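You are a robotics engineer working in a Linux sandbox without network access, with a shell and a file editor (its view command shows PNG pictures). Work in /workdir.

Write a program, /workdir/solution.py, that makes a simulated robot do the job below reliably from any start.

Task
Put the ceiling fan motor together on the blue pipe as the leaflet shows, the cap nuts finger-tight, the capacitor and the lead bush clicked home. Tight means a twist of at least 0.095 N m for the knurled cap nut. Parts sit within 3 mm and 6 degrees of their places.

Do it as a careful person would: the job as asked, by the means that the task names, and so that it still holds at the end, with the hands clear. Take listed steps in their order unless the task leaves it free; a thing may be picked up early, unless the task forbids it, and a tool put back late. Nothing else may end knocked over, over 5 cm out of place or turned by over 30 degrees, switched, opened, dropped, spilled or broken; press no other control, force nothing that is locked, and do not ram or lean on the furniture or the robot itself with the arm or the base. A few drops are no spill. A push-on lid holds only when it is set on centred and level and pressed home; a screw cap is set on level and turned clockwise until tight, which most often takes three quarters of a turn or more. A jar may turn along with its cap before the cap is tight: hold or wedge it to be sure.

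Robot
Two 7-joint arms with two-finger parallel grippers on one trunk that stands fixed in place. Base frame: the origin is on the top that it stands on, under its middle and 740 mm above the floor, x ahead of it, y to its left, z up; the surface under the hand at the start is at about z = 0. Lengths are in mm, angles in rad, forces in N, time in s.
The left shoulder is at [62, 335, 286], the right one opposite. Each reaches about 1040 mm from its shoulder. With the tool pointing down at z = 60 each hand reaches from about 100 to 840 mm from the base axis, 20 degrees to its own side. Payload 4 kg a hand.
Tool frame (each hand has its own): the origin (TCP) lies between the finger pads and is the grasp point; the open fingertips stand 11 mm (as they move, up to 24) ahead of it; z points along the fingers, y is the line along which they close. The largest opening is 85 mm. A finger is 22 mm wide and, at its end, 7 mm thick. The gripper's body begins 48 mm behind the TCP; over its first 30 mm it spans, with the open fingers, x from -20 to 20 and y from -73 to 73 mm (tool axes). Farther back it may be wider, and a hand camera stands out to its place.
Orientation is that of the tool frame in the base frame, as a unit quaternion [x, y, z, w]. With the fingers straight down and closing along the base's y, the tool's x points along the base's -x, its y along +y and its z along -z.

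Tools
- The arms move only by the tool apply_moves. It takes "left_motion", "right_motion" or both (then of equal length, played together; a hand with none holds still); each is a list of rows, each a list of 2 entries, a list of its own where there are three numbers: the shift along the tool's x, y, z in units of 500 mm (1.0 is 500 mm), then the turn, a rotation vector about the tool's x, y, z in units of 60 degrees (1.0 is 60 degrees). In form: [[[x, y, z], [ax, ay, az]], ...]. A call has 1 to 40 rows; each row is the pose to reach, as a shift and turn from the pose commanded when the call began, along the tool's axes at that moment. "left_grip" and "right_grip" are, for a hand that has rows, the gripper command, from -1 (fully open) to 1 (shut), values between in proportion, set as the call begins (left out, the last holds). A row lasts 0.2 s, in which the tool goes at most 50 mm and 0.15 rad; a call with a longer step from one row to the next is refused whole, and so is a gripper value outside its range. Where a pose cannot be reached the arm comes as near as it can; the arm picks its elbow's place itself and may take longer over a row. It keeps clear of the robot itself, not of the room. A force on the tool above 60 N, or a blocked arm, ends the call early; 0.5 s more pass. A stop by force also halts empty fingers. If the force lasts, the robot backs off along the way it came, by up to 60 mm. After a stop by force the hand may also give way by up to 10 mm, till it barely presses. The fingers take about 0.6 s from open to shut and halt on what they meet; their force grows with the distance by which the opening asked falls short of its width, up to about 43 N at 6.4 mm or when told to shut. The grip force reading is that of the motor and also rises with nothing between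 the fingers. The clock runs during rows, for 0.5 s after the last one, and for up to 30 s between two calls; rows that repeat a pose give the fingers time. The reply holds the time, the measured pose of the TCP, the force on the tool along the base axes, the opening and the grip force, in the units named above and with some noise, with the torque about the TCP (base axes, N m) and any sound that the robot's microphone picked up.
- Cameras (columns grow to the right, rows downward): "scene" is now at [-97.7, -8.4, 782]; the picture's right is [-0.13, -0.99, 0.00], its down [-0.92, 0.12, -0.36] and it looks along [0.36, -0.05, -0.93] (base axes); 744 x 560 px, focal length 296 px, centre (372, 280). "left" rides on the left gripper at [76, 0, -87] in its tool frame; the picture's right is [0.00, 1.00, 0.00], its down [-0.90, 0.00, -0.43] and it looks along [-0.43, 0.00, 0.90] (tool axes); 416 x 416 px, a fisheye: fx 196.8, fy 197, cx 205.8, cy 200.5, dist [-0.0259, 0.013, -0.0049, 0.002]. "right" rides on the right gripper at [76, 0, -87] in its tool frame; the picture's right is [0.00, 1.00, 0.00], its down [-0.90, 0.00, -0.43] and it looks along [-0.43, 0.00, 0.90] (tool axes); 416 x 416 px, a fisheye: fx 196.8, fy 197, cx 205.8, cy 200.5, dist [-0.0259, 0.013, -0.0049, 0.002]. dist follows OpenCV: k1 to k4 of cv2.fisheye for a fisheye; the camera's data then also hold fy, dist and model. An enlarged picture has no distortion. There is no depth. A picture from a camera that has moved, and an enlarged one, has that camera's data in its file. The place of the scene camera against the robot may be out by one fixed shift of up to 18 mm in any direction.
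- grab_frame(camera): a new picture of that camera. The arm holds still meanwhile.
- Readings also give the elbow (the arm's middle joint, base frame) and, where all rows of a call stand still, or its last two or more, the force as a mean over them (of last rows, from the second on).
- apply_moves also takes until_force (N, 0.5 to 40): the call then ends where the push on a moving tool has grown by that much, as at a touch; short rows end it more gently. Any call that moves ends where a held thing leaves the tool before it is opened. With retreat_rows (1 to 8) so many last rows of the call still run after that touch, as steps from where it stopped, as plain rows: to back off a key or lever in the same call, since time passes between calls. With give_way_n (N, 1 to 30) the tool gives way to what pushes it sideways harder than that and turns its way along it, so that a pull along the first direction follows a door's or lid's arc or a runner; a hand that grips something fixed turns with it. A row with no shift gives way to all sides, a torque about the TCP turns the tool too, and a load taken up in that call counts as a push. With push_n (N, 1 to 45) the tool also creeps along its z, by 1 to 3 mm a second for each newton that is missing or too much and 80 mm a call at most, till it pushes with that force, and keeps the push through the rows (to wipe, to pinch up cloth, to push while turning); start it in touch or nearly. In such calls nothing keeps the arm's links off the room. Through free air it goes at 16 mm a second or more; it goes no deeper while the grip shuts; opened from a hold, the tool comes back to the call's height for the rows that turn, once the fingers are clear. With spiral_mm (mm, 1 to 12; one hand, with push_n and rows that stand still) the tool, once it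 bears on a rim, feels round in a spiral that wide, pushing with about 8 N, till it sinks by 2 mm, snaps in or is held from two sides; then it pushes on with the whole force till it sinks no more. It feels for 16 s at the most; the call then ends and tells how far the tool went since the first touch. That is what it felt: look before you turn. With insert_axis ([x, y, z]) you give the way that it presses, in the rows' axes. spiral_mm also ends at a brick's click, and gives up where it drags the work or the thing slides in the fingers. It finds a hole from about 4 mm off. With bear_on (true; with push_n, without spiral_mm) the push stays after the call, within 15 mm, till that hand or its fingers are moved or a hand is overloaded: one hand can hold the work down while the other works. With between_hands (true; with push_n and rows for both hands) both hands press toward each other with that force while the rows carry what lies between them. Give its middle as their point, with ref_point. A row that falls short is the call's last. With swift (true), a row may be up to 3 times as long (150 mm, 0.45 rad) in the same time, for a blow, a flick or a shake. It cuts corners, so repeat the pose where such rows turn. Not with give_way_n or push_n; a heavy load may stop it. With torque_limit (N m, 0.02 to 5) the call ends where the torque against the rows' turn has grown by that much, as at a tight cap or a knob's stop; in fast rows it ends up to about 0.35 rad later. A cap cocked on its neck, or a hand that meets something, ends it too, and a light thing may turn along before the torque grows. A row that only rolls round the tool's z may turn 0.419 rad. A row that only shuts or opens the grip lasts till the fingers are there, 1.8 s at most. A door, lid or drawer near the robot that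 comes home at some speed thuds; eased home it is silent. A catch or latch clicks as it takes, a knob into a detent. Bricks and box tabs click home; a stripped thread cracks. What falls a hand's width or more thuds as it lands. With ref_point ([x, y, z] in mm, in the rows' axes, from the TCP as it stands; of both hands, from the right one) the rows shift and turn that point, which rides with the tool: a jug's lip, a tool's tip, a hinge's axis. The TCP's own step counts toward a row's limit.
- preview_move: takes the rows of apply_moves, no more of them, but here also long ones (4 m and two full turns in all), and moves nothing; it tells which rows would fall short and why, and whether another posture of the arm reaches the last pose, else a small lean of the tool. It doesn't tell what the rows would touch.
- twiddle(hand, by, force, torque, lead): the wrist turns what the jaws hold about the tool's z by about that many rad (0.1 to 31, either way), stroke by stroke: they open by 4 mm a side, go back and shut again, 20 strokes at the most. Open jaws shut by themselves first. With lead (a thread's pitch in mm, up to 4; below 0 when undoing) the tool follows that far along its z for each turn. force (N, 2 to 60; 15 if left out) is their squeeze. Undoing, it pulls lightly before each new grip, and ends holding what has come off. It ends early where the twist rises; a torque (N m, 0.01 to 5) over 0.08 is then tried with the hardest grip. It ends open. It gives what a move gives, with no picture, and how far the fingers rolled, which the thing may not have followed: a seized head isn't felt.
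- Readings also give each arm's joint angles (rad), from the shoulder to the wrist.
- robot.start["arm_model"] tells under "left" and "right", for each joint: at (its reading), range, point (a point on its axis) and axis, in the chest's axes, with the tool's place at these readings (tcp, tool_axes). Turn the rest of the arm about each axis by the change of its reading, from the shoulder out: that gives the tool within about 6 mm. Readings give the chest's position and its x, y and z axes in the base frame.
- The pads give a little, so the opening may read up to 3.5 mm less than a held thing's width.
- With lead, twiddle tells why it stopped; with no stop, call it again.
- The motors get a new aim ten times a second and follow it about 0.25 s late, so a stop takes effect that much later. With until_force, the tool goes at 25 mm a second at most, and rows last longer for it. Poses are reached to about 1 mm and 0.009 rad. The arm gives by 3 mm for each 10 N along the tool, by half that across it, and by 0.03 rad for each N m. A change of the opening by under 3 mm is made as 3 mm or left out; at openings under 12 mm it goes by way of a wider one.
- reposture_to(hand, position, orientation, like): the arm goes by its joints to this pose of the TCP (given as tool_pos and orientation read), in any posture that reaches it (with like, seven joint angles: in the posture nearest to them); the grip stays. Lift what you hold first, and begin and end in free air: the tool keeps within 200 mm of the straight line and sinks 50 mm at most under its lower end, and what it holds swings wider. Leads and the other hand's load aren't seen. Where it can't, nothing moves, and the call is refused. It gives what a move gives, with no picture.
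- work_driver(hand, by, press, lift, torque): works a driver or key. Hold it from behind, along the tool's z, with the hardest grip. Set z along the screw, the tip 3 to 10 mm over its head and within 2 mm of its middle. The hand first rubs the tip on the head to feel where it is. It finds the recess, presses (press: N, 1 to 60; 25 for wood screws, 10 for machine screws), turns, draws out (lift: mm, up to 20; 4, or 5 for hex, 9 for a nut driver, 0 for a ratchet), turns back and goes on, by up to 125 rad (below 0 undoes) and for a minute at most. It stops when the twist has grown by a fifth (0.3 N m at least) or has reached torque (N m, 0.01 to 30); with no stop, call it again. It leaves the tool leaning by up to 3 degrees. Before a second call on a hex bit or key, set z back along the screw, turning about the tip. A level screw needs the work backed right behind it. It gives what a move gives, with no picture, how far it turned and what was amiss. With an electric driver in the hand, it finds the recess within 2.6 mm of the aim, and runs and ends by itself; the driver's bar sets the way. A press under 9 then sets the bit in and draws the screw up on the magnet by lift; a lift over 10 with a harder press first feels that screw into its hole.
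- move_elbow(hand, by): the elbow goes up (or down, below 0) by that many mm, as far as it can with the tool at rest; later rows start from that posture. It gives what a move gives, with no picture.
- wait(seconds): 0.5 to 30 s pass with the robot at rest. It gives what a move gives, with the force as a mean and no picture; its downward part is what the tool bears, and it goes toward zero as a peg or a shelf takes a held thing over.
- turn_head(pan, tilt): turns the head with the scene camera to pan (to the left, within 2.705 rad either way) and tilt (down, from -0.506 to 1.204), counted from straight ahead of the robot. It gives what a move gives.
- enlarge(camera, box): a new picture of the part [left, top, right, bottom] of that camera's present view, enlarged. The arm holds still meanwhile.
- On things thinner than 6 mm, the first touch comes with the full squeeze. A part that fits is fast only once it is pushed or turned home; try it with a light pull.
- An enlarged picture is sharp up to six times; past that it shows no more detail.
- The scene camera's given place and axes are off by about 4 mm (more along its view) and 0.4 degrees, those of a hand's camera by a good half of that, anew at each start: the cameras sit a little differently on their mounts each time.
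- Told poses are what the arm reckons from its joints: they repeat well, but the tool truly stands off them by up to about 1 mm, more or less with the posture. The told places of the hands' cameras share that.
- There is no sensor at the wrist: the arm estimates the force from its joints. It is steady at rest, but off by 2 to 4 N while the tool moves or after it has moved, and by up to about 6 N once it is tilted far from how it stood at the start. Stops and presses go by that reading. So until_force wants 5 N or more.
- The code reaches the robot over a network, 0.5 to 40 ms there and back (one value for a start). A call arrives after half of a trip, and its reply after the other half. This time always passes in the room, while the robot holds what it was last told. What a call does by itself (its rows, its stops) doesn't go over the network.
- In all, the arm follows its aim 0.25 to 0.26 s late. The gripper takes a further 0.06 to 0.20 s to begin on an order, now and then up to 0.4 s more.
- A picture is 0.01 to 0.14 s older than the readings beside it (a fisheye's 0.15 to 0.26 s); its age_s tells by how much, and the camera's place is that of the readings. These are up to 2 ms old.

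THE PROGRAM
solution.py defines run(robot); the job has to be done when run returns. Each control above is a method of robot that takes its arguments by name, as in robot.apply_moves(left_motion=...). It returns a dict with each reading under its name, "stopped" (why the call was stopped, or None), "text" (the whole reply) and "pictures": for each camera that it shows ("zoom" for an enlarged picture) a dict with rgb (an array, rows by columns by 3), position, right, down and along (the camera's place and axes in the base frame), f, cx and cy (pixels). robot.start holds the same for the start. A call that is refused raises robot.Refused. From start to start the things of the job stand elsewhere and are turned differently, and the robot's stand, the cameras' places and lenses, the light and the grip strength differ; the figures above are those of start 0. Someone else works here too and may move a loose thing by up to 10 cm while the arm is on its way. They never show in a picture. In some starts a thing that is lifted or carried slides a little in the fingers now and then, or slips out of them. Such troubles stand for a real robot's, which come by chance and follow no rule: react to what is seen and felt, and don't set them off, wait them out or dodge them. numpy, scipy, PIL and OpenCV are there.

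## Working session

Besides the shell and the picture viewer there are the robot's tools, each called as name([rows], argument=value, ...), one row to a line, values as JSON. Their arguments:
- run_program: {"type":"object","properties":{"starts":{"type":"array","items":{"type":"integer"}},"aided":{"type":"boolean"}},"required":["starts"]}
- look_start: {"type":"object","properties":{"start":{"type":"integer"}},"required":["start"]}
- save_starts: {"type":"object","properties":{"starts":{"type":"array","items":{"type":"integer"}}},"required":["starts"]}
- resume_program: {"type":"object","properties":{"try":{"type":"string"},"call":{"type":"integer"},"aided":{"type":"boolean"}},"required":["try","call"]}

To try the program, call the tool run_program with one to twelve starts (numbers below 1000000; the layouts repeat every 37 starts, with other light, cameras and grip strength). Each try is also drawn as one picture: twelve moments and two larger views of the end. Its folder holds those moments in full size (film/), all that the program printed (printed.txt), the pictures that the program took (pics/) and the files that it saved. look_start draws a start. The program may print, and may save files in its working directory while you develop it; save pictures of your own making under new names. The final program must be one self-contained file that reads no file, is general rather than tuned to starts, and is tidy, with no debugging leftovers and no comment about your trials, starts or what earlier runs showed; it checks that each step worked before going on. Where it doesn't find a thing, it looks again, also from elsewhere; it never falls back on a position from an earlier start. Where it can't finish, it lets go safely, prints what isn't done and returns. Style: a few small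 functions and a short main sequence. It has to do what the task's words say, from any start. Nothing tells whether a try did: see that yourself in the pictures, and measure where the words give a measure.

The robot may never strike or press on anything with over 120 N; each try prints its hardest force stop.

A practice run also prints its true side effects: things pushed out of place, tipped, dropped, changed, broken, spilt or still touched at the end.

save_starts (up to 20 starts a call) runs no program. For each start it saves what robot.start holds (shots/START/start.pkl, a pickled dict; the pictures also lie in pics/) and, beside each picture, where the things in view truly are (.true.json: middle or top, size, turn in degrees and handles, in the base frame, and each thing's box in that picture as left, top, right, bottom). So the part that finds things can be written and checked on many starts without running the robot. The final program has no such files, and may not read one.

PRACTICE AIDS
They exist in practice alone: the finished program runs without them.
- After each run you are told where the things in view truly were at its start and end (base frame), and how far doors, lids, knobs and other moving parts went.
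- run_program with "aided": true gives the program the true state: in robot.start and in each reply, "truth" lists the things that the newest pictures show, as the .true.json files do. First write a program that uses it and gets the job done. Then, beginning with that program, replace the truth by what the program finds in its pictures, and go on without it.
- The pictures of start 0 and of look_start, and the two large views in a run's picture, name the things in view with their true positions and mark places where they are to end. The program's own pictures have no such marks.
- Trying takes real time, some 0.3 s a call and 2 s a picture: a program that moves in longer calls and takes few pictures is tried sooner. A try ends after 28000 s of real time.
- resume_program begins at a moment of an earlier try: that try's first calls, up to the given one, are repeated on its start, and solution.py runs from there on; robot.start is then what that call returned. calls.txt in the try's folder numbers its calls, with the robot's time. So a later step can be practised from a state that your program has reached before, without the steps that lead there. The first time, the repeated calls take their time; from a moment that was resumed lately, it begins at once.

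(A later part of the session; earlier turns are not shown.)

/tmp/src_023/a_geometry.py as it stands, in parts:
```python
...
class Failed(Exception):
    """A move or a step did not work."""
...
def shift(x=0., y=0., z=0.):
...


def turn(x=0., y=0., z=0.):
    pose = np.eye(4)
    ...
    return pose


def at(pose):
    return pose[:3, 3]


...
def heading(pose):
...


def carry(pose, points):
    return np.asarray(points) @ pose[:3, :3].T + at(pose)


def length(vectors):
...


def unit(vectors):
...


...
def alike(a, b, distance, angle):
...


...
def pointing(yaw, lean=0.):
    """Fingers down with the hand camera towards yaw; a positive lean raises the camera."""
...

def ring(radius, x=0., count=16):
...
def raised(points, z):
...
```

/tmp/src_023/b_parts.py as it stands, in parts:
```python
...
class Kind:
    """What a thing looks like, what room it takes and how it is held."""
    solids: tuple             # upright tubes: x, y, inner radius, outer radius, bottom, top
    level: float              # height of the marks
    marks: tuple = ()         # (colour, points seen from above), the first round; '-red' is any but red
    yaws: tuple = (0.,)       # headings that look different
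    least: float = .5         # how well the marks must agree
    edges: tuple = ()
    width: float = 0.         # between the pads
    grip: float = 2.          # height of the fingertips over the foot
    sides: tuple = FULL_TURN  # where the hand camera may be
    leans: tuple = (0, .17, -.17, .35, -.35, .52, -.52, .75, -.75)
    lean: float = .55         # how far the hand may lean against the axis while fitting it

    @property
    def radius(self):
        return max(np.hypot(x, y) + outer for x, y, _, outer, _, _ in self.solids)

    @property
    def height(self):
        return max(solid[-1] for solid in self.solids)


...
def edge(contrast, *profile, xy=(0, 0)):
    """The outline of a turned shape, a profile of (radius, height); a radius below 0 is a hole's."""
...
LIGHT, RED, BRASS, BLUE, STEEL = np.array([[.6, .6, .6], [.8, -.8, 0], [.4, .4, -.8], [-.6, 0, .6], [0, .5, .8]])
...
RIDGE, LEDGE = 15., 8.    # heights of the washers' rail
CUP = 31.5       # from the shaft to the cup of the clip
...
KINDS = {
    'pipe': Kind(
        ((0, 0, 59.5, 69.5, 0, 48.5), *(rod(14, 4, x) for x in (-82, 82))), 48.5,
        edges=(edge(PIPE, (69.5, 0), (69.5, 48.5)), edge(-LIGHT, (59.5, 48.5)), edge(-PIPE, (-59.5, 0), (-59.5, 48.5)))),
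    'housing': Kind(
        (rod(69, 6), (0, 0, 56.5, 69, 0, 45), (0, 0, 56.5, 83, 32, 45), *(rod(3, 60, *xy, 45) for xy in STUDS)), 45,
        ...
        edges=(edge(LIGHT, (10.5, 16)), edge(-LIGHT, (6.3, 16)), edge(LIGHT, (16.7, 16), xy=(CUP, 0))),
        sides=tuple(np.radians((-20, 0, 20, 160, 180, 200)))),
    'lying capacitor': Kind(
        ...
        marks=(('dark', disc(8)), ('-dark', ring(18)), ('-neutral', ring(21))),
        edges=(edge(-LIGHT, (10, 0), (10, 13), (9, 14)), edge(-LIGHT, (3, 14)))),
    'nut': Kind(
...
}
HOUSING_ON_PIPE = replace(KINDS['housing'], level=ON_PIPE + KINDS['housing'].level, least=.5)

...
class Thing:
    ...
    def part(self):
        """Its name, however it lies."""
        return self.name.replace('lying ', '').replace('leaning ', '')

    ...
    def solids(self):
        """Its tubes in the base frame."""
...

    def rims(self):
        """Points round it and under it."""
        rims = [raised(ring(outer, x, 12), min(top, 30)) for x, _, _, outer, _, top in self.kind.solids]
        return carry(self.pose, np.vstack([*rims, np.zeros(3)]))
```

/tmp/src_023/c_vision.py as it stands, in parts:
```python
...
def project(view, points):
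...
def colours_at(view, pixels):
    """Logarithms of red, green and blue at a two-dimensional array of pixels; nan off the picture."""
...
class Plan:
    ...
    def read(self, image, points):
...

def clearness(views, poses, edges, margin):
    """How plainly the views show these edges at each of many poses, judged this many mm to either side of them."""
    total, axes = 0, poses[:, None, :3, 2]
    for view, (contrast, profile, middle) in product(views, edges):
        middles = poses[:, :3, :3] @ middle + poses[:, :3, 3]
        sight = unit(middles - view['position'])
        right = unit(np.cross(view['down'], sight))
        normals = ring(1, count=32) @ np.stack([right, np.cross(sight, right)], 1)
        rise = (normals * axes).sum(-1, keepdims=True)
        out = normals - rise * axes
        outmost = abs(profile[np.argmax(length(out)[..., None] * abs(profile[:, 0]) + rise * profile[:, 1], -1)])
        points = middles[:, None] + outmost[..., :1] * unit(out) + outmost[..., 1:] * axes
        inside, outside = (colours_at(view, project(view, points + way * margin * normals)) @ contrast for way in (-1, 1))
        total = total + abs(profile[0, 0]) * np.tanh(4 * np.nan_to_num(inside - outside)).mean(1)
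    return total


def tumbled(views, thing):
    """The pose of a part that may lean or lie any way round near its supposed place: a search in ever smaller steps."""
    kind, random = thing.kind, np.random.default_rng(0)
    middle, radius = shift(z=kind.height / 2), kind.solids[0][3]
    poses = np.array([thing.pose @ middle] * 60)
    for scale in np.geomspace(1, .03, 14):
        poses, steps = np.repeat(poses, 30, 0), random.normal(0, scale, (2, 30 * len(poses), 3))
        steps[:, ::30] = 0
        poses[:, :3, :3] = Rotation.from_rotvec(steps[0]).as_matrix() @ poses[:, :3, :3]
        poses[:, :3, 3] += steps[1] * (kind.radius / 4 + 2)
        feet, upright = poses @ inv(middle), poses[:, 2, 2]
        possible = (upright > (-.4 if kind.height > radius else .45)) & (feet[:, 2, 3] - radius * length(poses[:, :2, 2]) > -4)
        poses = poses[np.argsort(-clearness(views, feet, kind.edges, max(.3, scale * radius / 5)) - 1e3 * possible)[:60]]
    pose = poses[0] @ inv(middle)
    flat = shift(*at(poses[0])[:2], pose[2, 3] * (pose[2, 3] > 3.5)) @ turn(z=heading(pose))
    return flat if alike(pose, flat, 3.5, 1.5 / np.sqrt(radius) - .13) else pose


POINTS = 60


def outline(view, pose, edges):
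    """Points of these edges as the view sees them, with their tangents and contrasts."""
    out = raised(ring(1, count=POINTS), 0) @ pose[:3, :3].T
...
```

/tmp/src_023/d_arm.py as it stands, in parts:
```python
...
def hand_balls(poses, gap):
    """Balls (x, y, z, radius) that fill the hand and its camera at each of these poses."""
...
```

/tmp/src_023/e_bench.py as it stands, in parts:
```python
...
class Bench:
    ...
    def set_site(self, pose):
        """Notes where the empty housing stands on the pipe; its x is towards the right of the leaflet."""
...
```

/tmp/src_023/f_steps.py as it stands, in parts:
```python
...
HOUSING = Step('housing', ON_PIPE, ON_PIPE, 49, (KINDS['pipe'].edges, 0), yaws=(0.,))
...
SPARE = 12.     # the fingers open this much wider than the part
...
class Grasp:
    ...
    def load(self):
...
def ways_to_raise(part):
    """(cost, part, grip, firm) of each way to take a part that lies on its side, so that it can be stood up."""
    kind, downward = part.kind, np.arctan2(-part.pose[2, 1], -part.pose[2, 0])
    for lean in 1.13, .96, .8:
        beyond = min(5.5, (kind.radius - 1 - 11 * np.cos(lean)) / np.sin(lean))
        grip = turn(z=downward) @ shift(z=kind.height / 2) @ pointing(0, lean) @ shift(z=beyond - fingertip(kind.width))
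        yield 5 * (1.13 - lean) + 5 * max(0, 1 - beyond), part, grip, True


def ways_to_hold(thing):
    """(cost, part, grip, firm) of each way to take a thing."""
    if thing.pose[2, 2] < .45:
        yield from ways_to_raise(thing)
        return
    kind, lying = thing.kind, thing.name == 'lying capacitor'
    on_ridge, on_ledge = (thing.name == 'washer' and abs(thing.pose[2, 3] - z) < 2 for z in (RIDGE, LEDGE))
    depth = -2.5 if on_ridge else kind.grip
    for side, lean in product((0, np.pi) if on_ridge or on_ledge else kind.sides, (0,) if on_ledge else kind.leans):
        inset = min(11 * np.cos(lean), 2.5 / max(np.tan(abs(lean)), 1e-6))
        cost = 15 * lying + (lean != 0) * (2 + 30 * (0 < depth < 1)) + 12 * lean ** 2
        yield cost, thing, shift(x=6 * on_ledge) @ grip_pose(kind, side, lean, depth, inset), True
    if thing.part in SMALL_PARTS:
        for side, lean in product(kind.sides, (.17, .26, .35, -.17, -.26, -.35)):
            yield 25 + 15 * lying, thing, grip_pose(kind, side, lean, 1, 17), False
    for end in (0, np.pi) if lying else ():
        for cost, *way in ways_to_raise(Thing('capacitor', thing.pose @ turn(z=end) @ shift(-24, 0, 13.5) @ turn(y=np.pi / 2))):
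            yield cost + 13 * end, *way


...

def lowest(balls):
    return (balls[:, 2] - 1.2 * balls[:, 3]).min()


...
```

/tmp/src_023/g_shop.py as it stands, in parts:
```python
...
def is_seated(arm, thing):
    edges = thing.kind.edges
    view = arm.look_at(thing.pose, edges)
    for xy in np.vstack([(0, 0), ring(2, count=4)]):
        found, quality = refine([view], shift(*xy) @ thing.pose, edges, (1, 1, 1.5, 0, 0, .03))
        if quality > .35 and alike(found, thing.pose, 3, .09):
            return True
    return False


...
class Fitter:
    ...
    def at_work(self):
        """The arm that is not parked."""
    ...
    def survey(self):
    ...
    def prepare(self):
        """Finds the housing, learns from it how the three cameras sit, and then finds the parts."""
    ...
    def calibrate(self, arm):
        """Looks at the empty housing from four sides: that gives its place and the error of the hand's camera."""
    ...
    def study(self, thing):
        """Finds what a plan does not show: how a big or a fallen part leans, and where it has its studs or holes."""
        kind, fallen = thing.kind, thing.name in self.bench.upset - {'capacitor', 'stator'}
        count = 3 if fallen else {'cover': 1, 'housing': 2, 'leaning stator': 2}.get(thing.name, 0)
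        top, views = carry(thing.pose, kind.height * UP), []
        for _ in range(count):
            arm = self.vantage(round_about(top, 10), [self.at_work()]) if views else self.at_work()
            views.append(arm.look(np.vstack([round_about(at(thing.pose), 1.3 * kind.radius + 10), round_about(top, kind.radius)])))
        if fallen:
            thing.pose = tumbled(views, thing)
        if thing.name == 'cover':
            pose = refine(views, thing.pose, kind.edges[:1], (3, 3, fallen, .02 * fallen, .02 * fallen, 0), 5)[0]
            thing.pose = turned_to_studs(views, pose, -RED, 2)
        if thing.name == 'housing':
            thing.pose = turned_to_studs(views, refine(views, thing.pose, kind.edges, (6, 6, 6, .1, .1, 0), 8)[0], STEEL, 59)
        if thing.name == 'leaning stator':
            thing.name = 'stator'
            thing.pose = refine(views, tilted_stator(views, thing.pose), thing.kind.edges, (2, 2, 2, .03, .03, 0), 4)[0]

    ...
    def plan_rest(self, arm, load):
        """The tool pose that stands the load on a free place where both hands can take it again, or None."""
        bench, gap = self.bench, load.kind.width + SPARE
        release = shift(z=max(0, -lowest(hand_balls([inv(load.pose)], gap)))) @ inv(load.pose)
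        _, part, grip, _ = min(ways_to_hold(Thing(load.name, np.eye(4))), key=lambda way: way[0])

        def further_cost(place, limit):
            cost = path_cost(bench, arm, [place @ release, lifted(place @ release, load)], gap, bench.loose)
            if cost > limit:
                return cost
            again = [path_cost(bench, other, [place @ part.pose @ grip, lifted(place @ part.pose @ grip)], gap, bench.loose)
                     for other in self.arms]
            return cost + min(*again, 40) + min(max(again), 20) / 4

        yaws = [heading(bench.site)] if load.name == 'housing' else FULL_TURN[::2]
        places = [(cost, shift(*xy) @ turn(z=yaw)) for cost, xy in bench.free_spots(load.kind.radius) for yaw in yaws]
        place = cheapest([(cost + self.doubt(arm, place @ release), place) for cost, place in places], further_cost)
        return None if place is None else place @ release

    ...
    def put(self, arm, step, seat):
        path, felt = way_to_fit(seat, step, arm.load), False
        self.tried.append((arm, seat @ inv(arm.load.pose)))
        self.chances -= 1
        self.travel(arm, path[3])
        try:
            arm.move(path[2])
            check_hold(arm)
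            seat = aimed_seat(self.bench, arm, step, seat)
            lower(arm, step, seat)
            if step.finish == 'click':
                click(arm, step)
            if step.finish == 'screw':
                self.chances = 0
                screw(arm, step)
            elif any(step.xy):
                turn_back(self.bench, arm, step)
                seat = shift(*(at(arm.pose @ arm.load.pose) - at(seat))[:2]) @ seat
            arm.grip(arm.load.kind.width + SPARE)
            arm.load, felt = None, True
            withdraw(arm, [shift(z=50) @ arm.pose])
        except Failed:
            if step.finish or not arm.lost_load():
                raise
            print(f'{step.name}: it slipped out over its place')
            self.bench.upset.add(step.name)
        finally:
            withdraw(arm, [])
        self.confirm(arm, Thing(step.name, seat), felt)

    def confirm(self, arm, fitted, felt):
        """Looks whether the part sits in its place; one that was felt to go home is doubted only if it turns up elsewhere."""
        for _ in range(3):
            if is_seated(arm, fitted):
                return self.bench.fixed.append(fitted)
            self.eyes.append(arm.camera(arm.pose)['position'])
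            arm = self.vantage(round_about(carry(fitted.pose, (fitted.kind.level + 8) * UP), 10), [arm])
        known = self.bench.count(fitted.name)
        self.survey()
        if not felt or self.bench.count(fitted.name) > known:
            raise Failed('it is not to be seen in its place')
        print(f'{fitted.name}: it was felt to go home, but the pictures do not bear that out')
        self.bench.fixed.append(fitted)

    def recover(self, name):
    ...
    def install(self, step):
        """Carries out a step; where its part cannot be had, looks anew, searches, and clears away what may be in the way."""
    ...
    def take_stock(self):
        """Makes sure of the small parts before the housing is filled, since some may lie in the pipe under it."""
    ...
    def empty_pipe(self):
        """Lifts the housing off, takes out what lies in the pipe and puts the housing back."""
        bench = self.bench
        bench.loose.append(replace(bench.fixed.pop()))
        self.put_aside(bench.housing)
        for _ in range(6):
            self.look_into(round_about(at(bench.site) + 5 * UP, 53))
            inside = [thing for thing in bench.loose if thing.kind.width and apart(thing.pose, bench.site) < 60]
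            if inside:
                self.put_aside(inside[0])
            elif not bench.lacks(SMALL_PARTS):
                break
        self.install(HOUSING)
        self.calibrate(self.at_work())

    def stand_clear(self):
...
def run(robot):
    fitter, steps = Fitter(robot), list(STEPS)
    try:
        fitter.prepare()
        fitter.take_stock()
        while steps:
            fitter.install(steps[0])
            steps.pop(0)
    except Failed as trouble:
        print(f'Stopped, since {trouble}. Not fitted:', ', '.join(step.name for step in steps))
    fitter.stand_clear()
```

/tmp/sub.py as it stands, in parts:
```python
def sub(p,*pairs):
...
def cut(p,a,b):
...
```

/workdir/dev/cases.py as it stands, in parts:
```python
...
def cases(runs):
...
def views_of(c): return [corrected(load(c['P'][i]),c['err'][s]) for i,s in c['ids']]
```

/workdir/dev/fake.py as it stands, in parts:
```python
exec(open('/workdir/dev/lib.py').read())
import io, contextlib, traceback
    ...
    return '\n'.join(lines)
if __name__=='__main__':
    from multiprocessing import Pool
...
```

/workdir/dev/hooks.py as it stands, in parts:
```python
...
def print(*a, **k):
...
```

```bash
cd /workdir && python3 - <<'E'
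exec(open('/tmp/sub.py').read())
old=cut('c_vision.py','def clearness(','POINTS = 60')
new='''def clearness(views, poses, edges, margin):
    """How plainly (up to 1) the views show these edges at each of many poses, judged this many mm to either side."""
    shares, axes = [], poses[:, None, :3, 2]
    for view, (contrast, profile, middle) in product(views, edges):
        middles = poses[:, :3, :3] @ middle + poses[:, :3, 3]
        sight = unit(middles - view['position'])
        right = unit(np.cross(view['down'], sight))
        normals = ring(1, count=24) @ np.stack([right, np.cross(sight, right)], 1)
        rise = (normals * axes).sum(-1, keepdims=True)
        out = normals - rise * axes
        outmost = abs(profile[np.argmax(length(out)[..., None] * abs(profile[:, 0]) + rise * profile[:, 1], -1)])
        corners = middles[:, None] + outmost[..., :1] * unit(out) + outmost[..., 1:] * axes
        sides = np.roll(corners, 1, 1) - corners
        points, normals = np.hstack([corners + .25 * sides, corners + .75 * sides]), np.hstack([normals, np.roll(normals, 1, 1)])
        inside, outside = (colours_at(view, project(view, points + way * margin * normals)) @ contrast for way in (-1, 1))
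        weights = np.tile(length(np.cross(sides, sight[:, None])), 2)
        shares.append(np.average(np.tanh(4 * np.nan_to_num(inside - outside)), 1, weights))
    return np.average(shares, 0, [abs(profile[0, 0]) for _, profile, _ in edges] * len(views))


def tumbled(views, thing):
    """The pose of a part that may lean or lie on its side near its supposed place.

    Two level guesses and eight others are each improved by random steps that get ever smaller."""
    kind, random, count = thing.kind, np.random.default_rng(0), 100
    middle, radius, tall = shift(z=kind.height / 2), kind.solids[0][3], kind.height > kind.radius
    leans = np.vstack([np.zeros((2, 2)), ring(np.pi / 2 if tall else .5, count=8)])
    poses = np.array([thing.pose @ middle @ turn(*lean) for lean in leans])
    for scale in np.geomspace(1, .03, 16):
        poses, (shifts, turns) = np.repeat(poses, count, 0), random.normal(0, scale, (2, count * len(leans), 3))
        shifts[::count] = turns[::count] = turns[:None if tall else 2 * count, :2] = 0
        poses[:, :3, :3] = Rotation.from_rotvec(.3 * turns).as_matrix() @ poses[:, :3, :3]
        poses[:, :3, 3] += shifts * (kind.radius / 4 + 2)
        feet = poses @ inv(middle)
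        scores = clearness(views, feet, kind.edges, max(.3, scale * radius / 5))
        scores[feet[:, 2, 3] - radius * length(poses[:, :2, 2]) < -4] = -1
        best = np.argmax(scores.reshape(-1, count), 1) + np.arange(0, len(poses), count)
        poses, scores = poses[best], scores[best]
    best = np.argmax(scores * np.where(leans.any(1), 1, 1.05 if tall else 1.19))
    pose = poses[best] @ inv(middle)
    if best < 2 and abs(pose[2, 3] - thing.pose[2, 3]) < 3.5:
        return shift(*at(pose)[:2], thing.pose[2, 3]) @ turn(z=heading(pose if len(kind.yaws) > 1 else thing.pose))
    return pose


'''
sub('c_vision.py',(old,new))
E
cat > /tmp/c3.py <<'E'
exec(open('/workdir/dev/lib.py').read()); exec(open('/workdir/dev/cases.py').read())
import inspect
src=open('/workdir/src/c_vision.py').read(); src=src[src.index('def tumbled'):src.index('POINTS = 60')].replace("    pose = poses[best] @","    global S; S=scores\n    pose = poses[best] @"); exec(src)
MOUTH={'bush':[edge(-LIGHT,(3,14))],'clip':[edge(-LIGHT,(14,16),xy=(CUP,0))]}
def job(c):
    V=views_of(c); t0=time.time(); p=tumbled(V,c['thing']); k=c['thing'].kind
    mid=lambda p: carry(p,(19*(c['thing'].name=='clip'),0,k.height/2))
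    m=MOUTH.get(c['thing'].name)
    return '%-11s %4d %-13s true %3d got %3.0f | flat %.2f ratio %.2f z %5.1f (plan %4.1f) err %.1f %.1fs'%(c['run'],c['ids'][-1][0],c['thing'].name,c['tilt'],np.degrees(np.arccos(min(1,p[2,2]))),max(S[:2]),max(S[2:])/max(S[:2]),p[2,3],c['thing'].pose[2,3],length(mid(p)-c['centre']),time.time()-t0)+(' mouth %.2f'%clearness(V,p[None],m,.8)[0] if m else '')+(' %s %s'%(p[:3,2],np.sort(S[2:])[::-1]) if c['tilt']==90 else '')
if __name__=='__main__':
    C=sorted(cases(sys.argv[1:] or ['023_start3','023_start11','023_start18','023_start19']),key=lambda c:(c['thing'].name,c['tilt']%180))
    from multiprocessing import Pool
    for l in Pool(2).imap(job,C): print(l)
E
OMP_NUM_THREADS=1 python3 /tmp/c3.py | cut -c5-
```

```text
start19  105 black bearing true  14 got  14 | flat 0.32 ratio 2.95 z  46.6 (plan 44.0) err 1.2 0.8s
start3   196 blue bearing  true   0 got   0 | flat 0.89 ratio 1.00 z   0.0 (plan  0.0) err 1.0 0.8s
start11 1095 bush          true 180 got   0 | flat 0.58 ratio 1.04 z   0.0 (plan  0.0) err 0.5 0.9s mouth -0.09
start11 1114 bush          true 180 got   0 | flat 0.76 ratio 0.79 z   0.0 (plan  0.0) err 0.2 0.8s mouth 0.06
start11 1173 bush          true   0 got   0 | flat 1.00 ratio 0.57 z   0.0 (plan  0.0) err 0.6 0.9s mouth 0.97
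start18  770 bush          true   0 got   0 | flat 0.99 ratio 0.46 z   0.0 (plan  0.0) err 0.3 0.9s mouth 0.71
start11 1147 bush          true  90 got  90 | flat 0.39 ratio 1.86 z   6.6 (plan  0.0) err 2.7 0.9s mouth -0.04 [0.73 0.68 0.  ] [0.73 0.71 0.62 0.53 0.51 0.46 0.4  0.38]
start18  666 clip          true   0 got   0 | flat 0.81 ratio 0.89 z   0.0 (plan  0.0) err 0.4 1.3s mouth 0.93
start11  948 clip          true  11 got   0 | flat 0.58 ratio 1.09 z  93.9 (plan 93.9) err 2.9 1.2s mouth 0.32
start3   251 cover         true   0 got   0 | flat 0.33 ratio 1.11 z   0.0 (plan  0.0) err 2.6 2.5s
start3   283 cover         true   0 got   0 | flat 0.29 ratio 1.05 z   0.0 (plan  0.0) err 0.9 2.6s
start11  193 cover         true   0 got   0 | flat 0.36 ratio 1.08 z   0.0 (plan  0.0) err 1.0 2.6s
start3   440 nut           true   0 got   0 | flat 0.83 ratio 0.63 z   0.0 (plan  0.0) err 2.0 0.5s
start3   472 nut           true   0 got   0 | flat 0.83 ratio 0.62 z   0.0 (plan  0.0) err 1.4 0.5s
start3   504 nut           true   0 got   0 | flat 0.84 ratio 0.63 z   0.0 (plan  0.0) err 1.3 0.5s
start3   534 nut           true   0 got   0 | flat 0.85 ratio 0.62 z   0.0 (plan  0.0) err 1.4 0.5s
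start3   565 nut           true   0 got   0 | flat 0.86 ratio 0.62 z   0.0 (plan  0.0) err 0.7 0.5s
start3   597 nut           true   0 got   0 | flat 0.86 ratio 0.65 z   0.0 (plan  0.0) err 1.9 0.5s
start3   622 nut           true   0 got   0 | flat 0.83 ratio 0.65 z   0.0 (plan  0.0) err 0.7 0.5s
start11  729 nut           true   0 got   0 | flat 0.81 ratio 0.68 z   0.0 (plan  0.0) err 0.7 0.5s
start11  760 nut           true   0 got   0 | flat 0.83 ratio 0.63 z   0.0 (plan  0.0) err 0.6 0.5s
start11  784 nut           true   0 got   0 | flat 0.84 ratio 0.60 z   0.0 (plan  0.0) err 1.7 0.5s
start11  883 nut           true   0 got   0 | flat 0.85 ratio 0.66 z   0.0 (plan  0.0) err 1.5 0.5s
start18  441 nut           true   0 got   0 | flat 0.84 ratio 0.66 z   0.0 (plan  0.0) err 0.7 0.5s
start18  476 nut           true   0 got   0 | flat 0.90 ratio 0.68 z   0.0 (plan  0.0) err 0.6 0.5s
start18  506 nut           true   0 got   0 | flat 0.84 ratio 0.66 z   0.0 (plan  0.0) err 0.6 0.5s
start18  539 nut           true   0 got   0 | flat 0.82 ratio 0.67 z   0.0 (plan  0.0) err 1.1 0.4s
start18  569 nut           true   0 got   0 | flat 0.84 ratio 0.65 z   0.0 (plan  0.0) err 0.8 0.5s
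start18  601 nut           true   0 got   0 | flat 0.72 ratio 0.66 z   0.0 (plan  0.0) err 0.9 0.5s
start19  420 nut           true   0 got   0 | flat 0.83 ratio 0.72 z   0.0 (plan  0.0) err 1.1 0.4s
start19  453 nut           true   0 got   0 | flat 0.79 ratio 0.64 z   0.0 (plan  0.0) err 0.8 0.5s
start19  485 nut           true   0 got   0 | flat 0.71 ratio 0.73 z   0.0 (plan  0.0) err 1.5 0.4s
start19  515 nut           true   0 got   0 | flat 0.77 ratio 0.67 z   0.0 (plan  0.0) err 1.9 0.4s
start19  539 nut           true   0 got   0 | flat 0.86 ratio 0.61 z   0.0 (plan  0.0) err 1.4 0.4s
start19  597 nut           true   0 got   0 | flat 0.83 ratio 0.69 z   0.0 (plan  0.0) err 0.7 0.4s
start11  814 nut           true  90 got  90 | flat 0.58 ratio 1.45 z   5.7 (plan  0.0) err 1.0 0.4s [-0.73 -0.69  0.  ] [0.84 0.84 0.63 0.62 0.62 0.59 0.55 0.5 ]
start11  838 nut           true  90 got  90 | flat 0.54 ratio 1.43 z   4.7 (plan  0.0) err 1.6 0.4s [-0.25 -0.97  0.  ] [0.78 0.77 0.66 0.66 0.52 0.52 0.52 0.51]
start11  859 nut           true  90 got  90 | flat 0.60 ratio 1.33 z   5.7 (plan  0.0) err 0.6 0.4s [-0.28 -0.96  0.  ] [0.79 0.79 0.79 0.67 0.67 0.64 0.63 0.48]
start19  573 nut           true  90 got  90 | flat 0.55 ratio 1.20 z  91.9 (plan 86.5) err 1.3 0.4s [ 0.95 -0.31  0.  ] [0.67 0.67 0.64 0.64 0.64 0.53 0.5  0.45]
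start19  188 spacer        true   0 got   0 | flat 0.84 ratio 1.01 z   0.0 (plan  0.0) err 1.2 0.8s
start11  249 washer        true   0 got   0 | flat 0.50 ratio 1.01 z  15.0 (plan 15.0) err 0.9 0.8s
start11  280 washer        true   0 got   0 | flat 0.57 ratio 1.02 z  15.0 (plan 15.0) err 1.5 0.8s
start11  285 washer        true   0 got   0 | flat 0.52 ratio 1.00 z  15.0 (plan 15.0) err 0.7 0.8s
start11  321 washer        true 180 got   0 | flat 0.68 ratio 1.00 z   0.0 (plan  0.0) err 1.1 0.8s
start11  429 washer        true   0 got   0 | flat 0.47 ratio 1.03 z   8.0 (plan  8.0) err 0.8 0.8s
start11  460 washer        true   0 got   0 | flat 0.42 ratio 1.00 z   8.0 (plan  8.0) err 1.4 0.8s
start11  477 washer        true   0 got   0 | flat 0.45 ratio 1.06 z   8.0 (plan  8.0) err 1.1 0.8s
start11  499 washer        true   0 got   0 | flat 0.44 ratio 1.03 z   8.0 (plan  8.0) err 1.0 0.8s
start11  516 washer        true   0 got   0 | flat 0.40 ratio 1.08 z   8.0 (plan  8.0) err 0.9 0.8s
start11  536 washer        true   0 got   0 | flat 0.47 ratio 1.12 z   8.0 (plan  8.0) err 0.6 0.8s
start11  545 washer        true   0 got  32 | flat 0.43 ratio 1.20 z   6.0 (plan  8.0) err 2.9 0.8s
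start11  560 washer        true   0 got   0 | flat 0.42 ratio 1.05 z   8.0 (plan  8.0) err 1.3 0.8s
start11  578 washer        true   0 got   0 | flat 0.41 ratio 1.05 z   8.0 (plan  8.0) err 1.0 0.8s
start11  598 washer        true   0 got   0 | flat 0.48 ratio 1.09 z   8.0 (plan  8.0) err 0.8 0.8s
start11  617 washer        true   0 got   0 | flat 0.41 ratio 1.12 z   8.0 (plan  8.0) err 1.1 0.8s
start11  645 washer        true   0 got   0 | flat 0.46 ratio 1.06 z   8.0 (plan  8.0) err 0.9 0.8s
start18  225 washer        true   0 got   0 | flat 0.56 ratio 1.05 z  15.0 (plan 15.0) err 0.5 0.8s
start18  254 washer        true   0 got   0 | flat 0.58 ratio 1.00 z  15.0 (plan 15.0) err 1.4 0.8s
start18  259 washer        true   0 got   0 | flat 0.53 ratio 1.00 z  15.0 (plan 15.0) err 0.8 0.8s
start18  279 washer        true   0 got   0 | flat 0.47 ratio 1.06 z  15.0 (plan 15.0) err 0.6 0.8s
start18  284 washer        true   0 got   0 | flat 0.48 ratio 1.01 z  15.0 (plan 15.0) err 0.6 0.8s
start18  318 washer        true   0 got   0 | flat 0.55 ratio 1.02 z  15.0 (plan 15.0) err 1.0 0.8s
start18  337 washer        true   0 got   0 | flat 0.52 ratio 1.00 z  15.0 (plan 15.0) err 0.9 0.8s
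start18  369 washer        true 180 got   0 | flat 0.73 ratio 1.00 z   0.0 (plan  0.0) err 0.6 0.8s
start11  407 washer        true  35 got  32 | flat 0.30 ratio 1.42 z  12.4 (plan  8.0) err 1.5 0.8s
start11  388 washer        true  38 got  39 | flat 0.30 ratio 1.27 z  10.3 (plan  8.0) err 1.7 0.8s
start11  371 washer        true  39 got  35 | flat 0.33 ratio 1.48 z  11.7 (plan  8.0) err 0.9 0.8s
start11  314 washer        true  40 got  36 | flat 0.32 ratio 1.40 z  12.1 (plan  8.0) err 1.5 0.8s
start11  351 washer        true  40 got  37 | flat 0.37 ratio 1.25 z  11.4 (plan  8.0) err 1.6 0.8s
```

```bash
cd /workdir && python3 - <<'E'
exec(open('/tmp/sub.py').read())
sub('c_vision.py',("1.05 if tall else 1.19","1.1 if tall else 1.22"))
sub('b_parts.py',
("    edges: tuple = ()\n","    edges: tuple = ()\n    mouth: tuple = ()         # an edge that is not seen when it is upside down\n"),
("""        sides=tuple(np.radians((-20, 0, 20, 160, 180, 200)))),""","""        mouth=edge(-LIGHT, (14, 16), xy=(CUP, 0)), sides=tuple(np.radians((-20, 0, 20, 160, 180, 200)))),"""),
("""        edges=(edge(-LIGHT, (10, 0), (10, 13), (9, 14)), edge(-LIGHT, (3, 14)))),""","""        edges=(edge(-LIGHT, (10, 0), (10, 13), (9, 14)), edge(-LIGHT, (3, 14))), mouth=edge(-LIGHT, (3, 14))),"""),
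("HOUSING_ON_PIPE = ","""KINDS['upturned clip'] = replace(KINDS['clip'], marks=(), grip=1, sides=(0,), leans=(1.13, 1.))
KINDS['upturned bush'] = replace(KINDS['bush'], marks=(), grip=1, leans=(1.13, 1.),
                                 edges=(edge(-LIGHT, (10, 1), (10, 14)), edge(-LIGHT, (6.4, 14))))
HOUSING_ON_PIPE = """),
("""        return self.name.replace('lying ', '').replace('leaning ', '')""","""        attitude, _, name = self.name.partition(' ')
        return name if attitude in ('lying', 'leaning', 'upturned') else self.name"""),
("""    def rims(self):""","""    def bottom(self):
        return min(carry(self.pose, raised(ring(outer, x), z))[:, 2].min() for x, _, _, outer, *ends in self.kind.solids for z in ends)

    def rims(self):"""))
sub('a_geometry.py',("def carry(",'''def downhill(pose):
    """The heading, in the pose's own frame, towards which it is tilted."""
    return np.arctan2(-pose[2, 1], -pose[2, 0])


def carry('''))
sub('f_steps.py',
("    kind, downward = part.kind, np.arctan2(-part.pose[2, 1], -part.pose[2, 0])\n","    kind = part.kind\n"),
("grip = turn(z=downward) @ shift","grip = turn(z=downhill(part.pose)) @ shift"),
("""    on_ridge, on_ledge = (thing.name == 'washer' and abs(thing.pose[2, 3] - z) < 2 for z in (RIDGE, LEDGE))
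    depth = -2.5 if on_ridge else kind.grip
    for side, lean in product((0, np.pi) if on_ridge or on_ledge else kind.sides, (0,) if on_ledge else kind.leans):
""","""    tilted = thing.name == 'washer' and thing.pose[2, 2] < .99
    on_ridge, on_ledge = (thing.name == 'washer' and not tilted and abs(thing.pose[2, 3] - z) < 2 for z in (RIDGE, LEDGE))
    depth = -2.5 if on_ridge else kind.grip
    offset = turn(z=downhill(thing.pose)) @ shift(x=-5) if tilted else shift(x=6 * on_ledge)
    sides, leans = ((0, np.pi), (0,)) if tilted or on_ledge else ((0, np.pi) if on_ridge else kind.sides, kind.leans)
    for side, lean in product(sides, leans):
"""),
("yield cost, thing, shift(x=6 * on_ledge) @ grip_pose","yield cost, thing, offset @ grip_pose"),
("def lowest(balls):",'''def letting_go(load):
    """The tool pose that stands the load on the origin; one that is upside down is tipped over instead."""
    pose = inv(load.pose)
    if load.name.startswith('upturned') and pose[2, 2] > -.6:
        pose = pointing(0, -1.05 if load.part == 'clip' else -.44)
        pose = shift(z=-Thing(load.name, pose @ load.pose).bottom()) @ pose
    return shift(z=max(0, -lowest(hand_balls([pose], load.kind.width + SPARE)))) @ pose


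def lowest(balls):'''))
sub('g_shop.py',
("""        bench, gap = self.bench, load.kind.width + SPARE
        release = shift(z=max(0, -lowest(hand_balls([inv(load.pose)], gap)))) @ inv(load.pose)
        _, part, grip, _ = min(ways_to_hold(Thing(load.name, np.eye(4))), key=lambda way: way[0])
""","""        bench, gap, release = self.bench, load.kind.width + SPARE, letting_go(load)
        _, part, grip, _ = min(ways_to_hold(Thing(load.name, np.eye(4))), key=lambda way: way[0])
"""),
("""            thing.pose = tumbled(views, thing)
""","""            thing.pose = tumbled(views, thing)
            if kind.mouth and thing.pose[2, 2] > .8 and clearness(views, thing.pose[None], [kind.mouth], .8)[0] < .2:
                thing.name = 'upturned ' + thing.name
"""),
("        if quality > .35 and alike","        if quality > (.5 if thing.name == 'washer' else .3) and alike"),
("            arm.load, felt = None, True\n","            arm.load, felt = None, step.name != 'washer'\n"),
("""        known = self.bench.count(fitted.name)
        self.survey()
        if not felt or self.bench.count(fitted.name) > known:
            raise Failed('it is not to be seen in its place')
""","""        known = self.bench.count(fitted.name)
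        if not felt:
            self.bench.upset.add(fitted.name)
        self.survey()
        if not felt or self.bench.count(fitted.name) > known:
            raise Failed('it is not to be seen in its place')
"""),
("""            print(f'{step.name}: it slipped out over its place')
            self.bench.upset.add(step.name)
""","""            print(f'{step.name}: it slipped out over its place')
"""))
E
grep -n "startswith\|\.replace(" src/*.py; grep -E "1030|102[6-9]|103[0-3]" runs/023_start11/log.txt | grep -v "enlar\|update" | awk '$1>=1020 && $1<=1036' | cut -c1-260
```

```text
src/e_bench.py:59:            self.find_on_things(plan, name.replace('stator', 'leaning stator'), level)
src/f_steps.py:69:        return Thing(self.part.name.replace('leaning ', ''), inv(self.grip))
src/f_steps.py:132:    if load.name.startswith('upturned') and pose[2, 2] > -.6:
1026   2122     . apply r  [428.7 161.4  84.4] F [-0.2 -0.8  1.1] gap 26.2 gf 33.8  
1027   2124     . apply r  [429.  161.4 210.8] F [ 0.1 -1.   1.4] gap 26.2 gf 33.3  
1027   2124 set_down right
1027   2124    REFUSED reposture_to it found no way there; nothing moved [413.6 191.9 221.5] [ 1.3  0.6 -0.   2.  -1.  -0.8  0.5]
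1028   2126     . repos r  [429.1 161.5 301.8] F [-0.2 -0.3  1.2] gap 26.2 gf 34.1  
1028   2126    REFUSED reposture_to it found no way there; nothing moved [413.6 191.9 221.5] [ 1.3  0.6 -0.   2.  -1.  -0.8  0.5]
1029   2131     . repos r  [ 330.  -120.1  340.1] F [1.1 0.5 0.9] gap 26.2 gf 33.3  
1029   2131    REFUSED reposture_to it found no way there; nothing moved [413.6 191.9 221.5] [ 1.3  0.6 -0.   2.  -1.  -0.8  0.5]
1030   2133     . repos r  [ 329.7 -330.6  340.2] F [0.2 0.  2.3] gap 26.2 gf 33.4  
1030   2133    REFUSED reposture_to it found no way there; nothing moved [413.6 191.9 221.5] [ 1.3  0.6 -0.   2.  -1.  -0.8  0.5]
1030   2133 TROUBLE capacitor: the arm finds no way there
1031   2135     . wait  
1031   2135 set_down right
1032   2144     . repos r  [188.3  59.  221.4] F [ 1.9 -0.7  1.4] gap 26.2 gf 33.6  
1033   2144     . previ  
```

```bash
cd /workdir && for r in runs/020_* runs/022_* runs/023_*; do echo $r $(stat -c '%y' $r/log.txt | cut -c12-19) $(stat -c '%y' $r/states.pkl 2>/dev/null| cut -c12-19) $(ls $r/pics/*.png | wc -l) $(stat -c '%y' $(ls $r/pics/*.png | head -4 | tail -1) | cut -c12-19) $(tail -1 $r/log.txt | cut -c1-20); done
```

```text
runs/020_start1 09:58:35 171 00:00:00 639 1743 END
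runs/020_start10 09:54:48 153 00:00:00 626 1701 END
runs/020_start11 09:08:41 109 00:00:00 283 654 END
runs/020_start12 09:56:43 144 00:00:00 601 1678 END
runs/020_start3 09:26:35 140 00:00:00 494 1021 END
runs/020_start5 10:11:49 196 00:00:00 733 2062 END
runs/020_start6 09:56:15 122 00:00:00 533 1527 END
runs/020_start7 09:53:14 121 00:00:00 565 1603 END
runs/022_start11 11:10:57 11:09:45 125 00:00:00 510 881 END
runs/022_start14 11:10:53 11:09:54 119 00:00:00 506 881 END
runs/022_start15 11:26:00 11:25:31 201 00:00:00 688 1336 END
runs/022_start18 11:24:36 11:23:21 264 00:00:00 809 1506 END
runs/022_start19 11:15:01 11:13:52 160 00:00:00 597 1034 END
runs/022_start3 11:14:04 11:12:40 144 00:00:00 584 990 END
runs/022_start39 11:06:46 10:59:51 144 00:00:00 394 868 END
runs/022_start41 11:05:16 10:54:22 133 00:00:00 361 744 END
runs/022_start42 11:17:39 11:16:13 150 00:00:00 639 1154 END
runs/022_start45 11:29:21 11:27:59 182 00:00:00 724 1368 END
runs/023_start11 12:44:36 12:37:49 348 00:00:00 1196 2457 END
runs/023_start18 12:26:19 12:23:09 239 00:00:00 794 1588 END
runs/023_start19 12:28:12 12:15:46 244 00:00:00 769 1664 END
runs/023_start3 12:32:49 12:18:11 263 00:00:00 825 1808 END
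```

```bash
cd /workdir && python3 - <<'E'
exec(open('/tmp/sub.py').read())
sub('g_shop.py',
("""        self.install(HOUSING)
        self.calibrate(self.at_work())
""","""        self.put_back_housing()

    def put_back_housing(self):
        \"\"\"Sets the housing on the pipe, and does it again if it has come down turned.\"\"\"
        bench, site = self.bench, self.bench.site
        for left in 2, 1, 0:
            self.install(HOUSING)
            self.calibrate(self.at_work())
            if not left or alike(bench.site, site, 5, .08):
                return
            bench.loose.append(bench.housing)
            bench.set_site(site)
            bench.fixed.pop()
"""),
("""        fitter.prepare()
        fitter.take_stock()
""","""        try:
            fitter.prepare()
        except Failed as trouble:
            print(f'Looking again, since {trouble}')
            fitter.prepare()
        fitter.take_stock()
"""))
E
(OMP_NUM_THREADS=1 timeout 300 python3 dev/fake.py 3 > /tmp/fake.out 2>&1); tail -5 /tmp/fake.out | cut -c1-200; ./build.sh dev None 25; cp -r src /tmp/src_024
```

```text
  nut             1.6s j3 m17 p5 l pick nut lean 0 swing -1.0 
  nut             1.9s j9 m30 p7 r pick nut lean 20 swing 1.3; set down [205.  -2.]; r pick nut lean 0 swing 1.2 
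  clip            0.2s j3 m15 p5 r pick clip lean 0 swing 0.7 
  capacitor       1.7s j8 m27 p7 r pick lying capacitor lean 25 swing -0.5; set down [330. 273.]; r pick capacitor lean 0 swing 1.2 
  bush            1.0s j5 m16 p5 l pick bush lean 0 swing -1.2 
1746 solution.py
```

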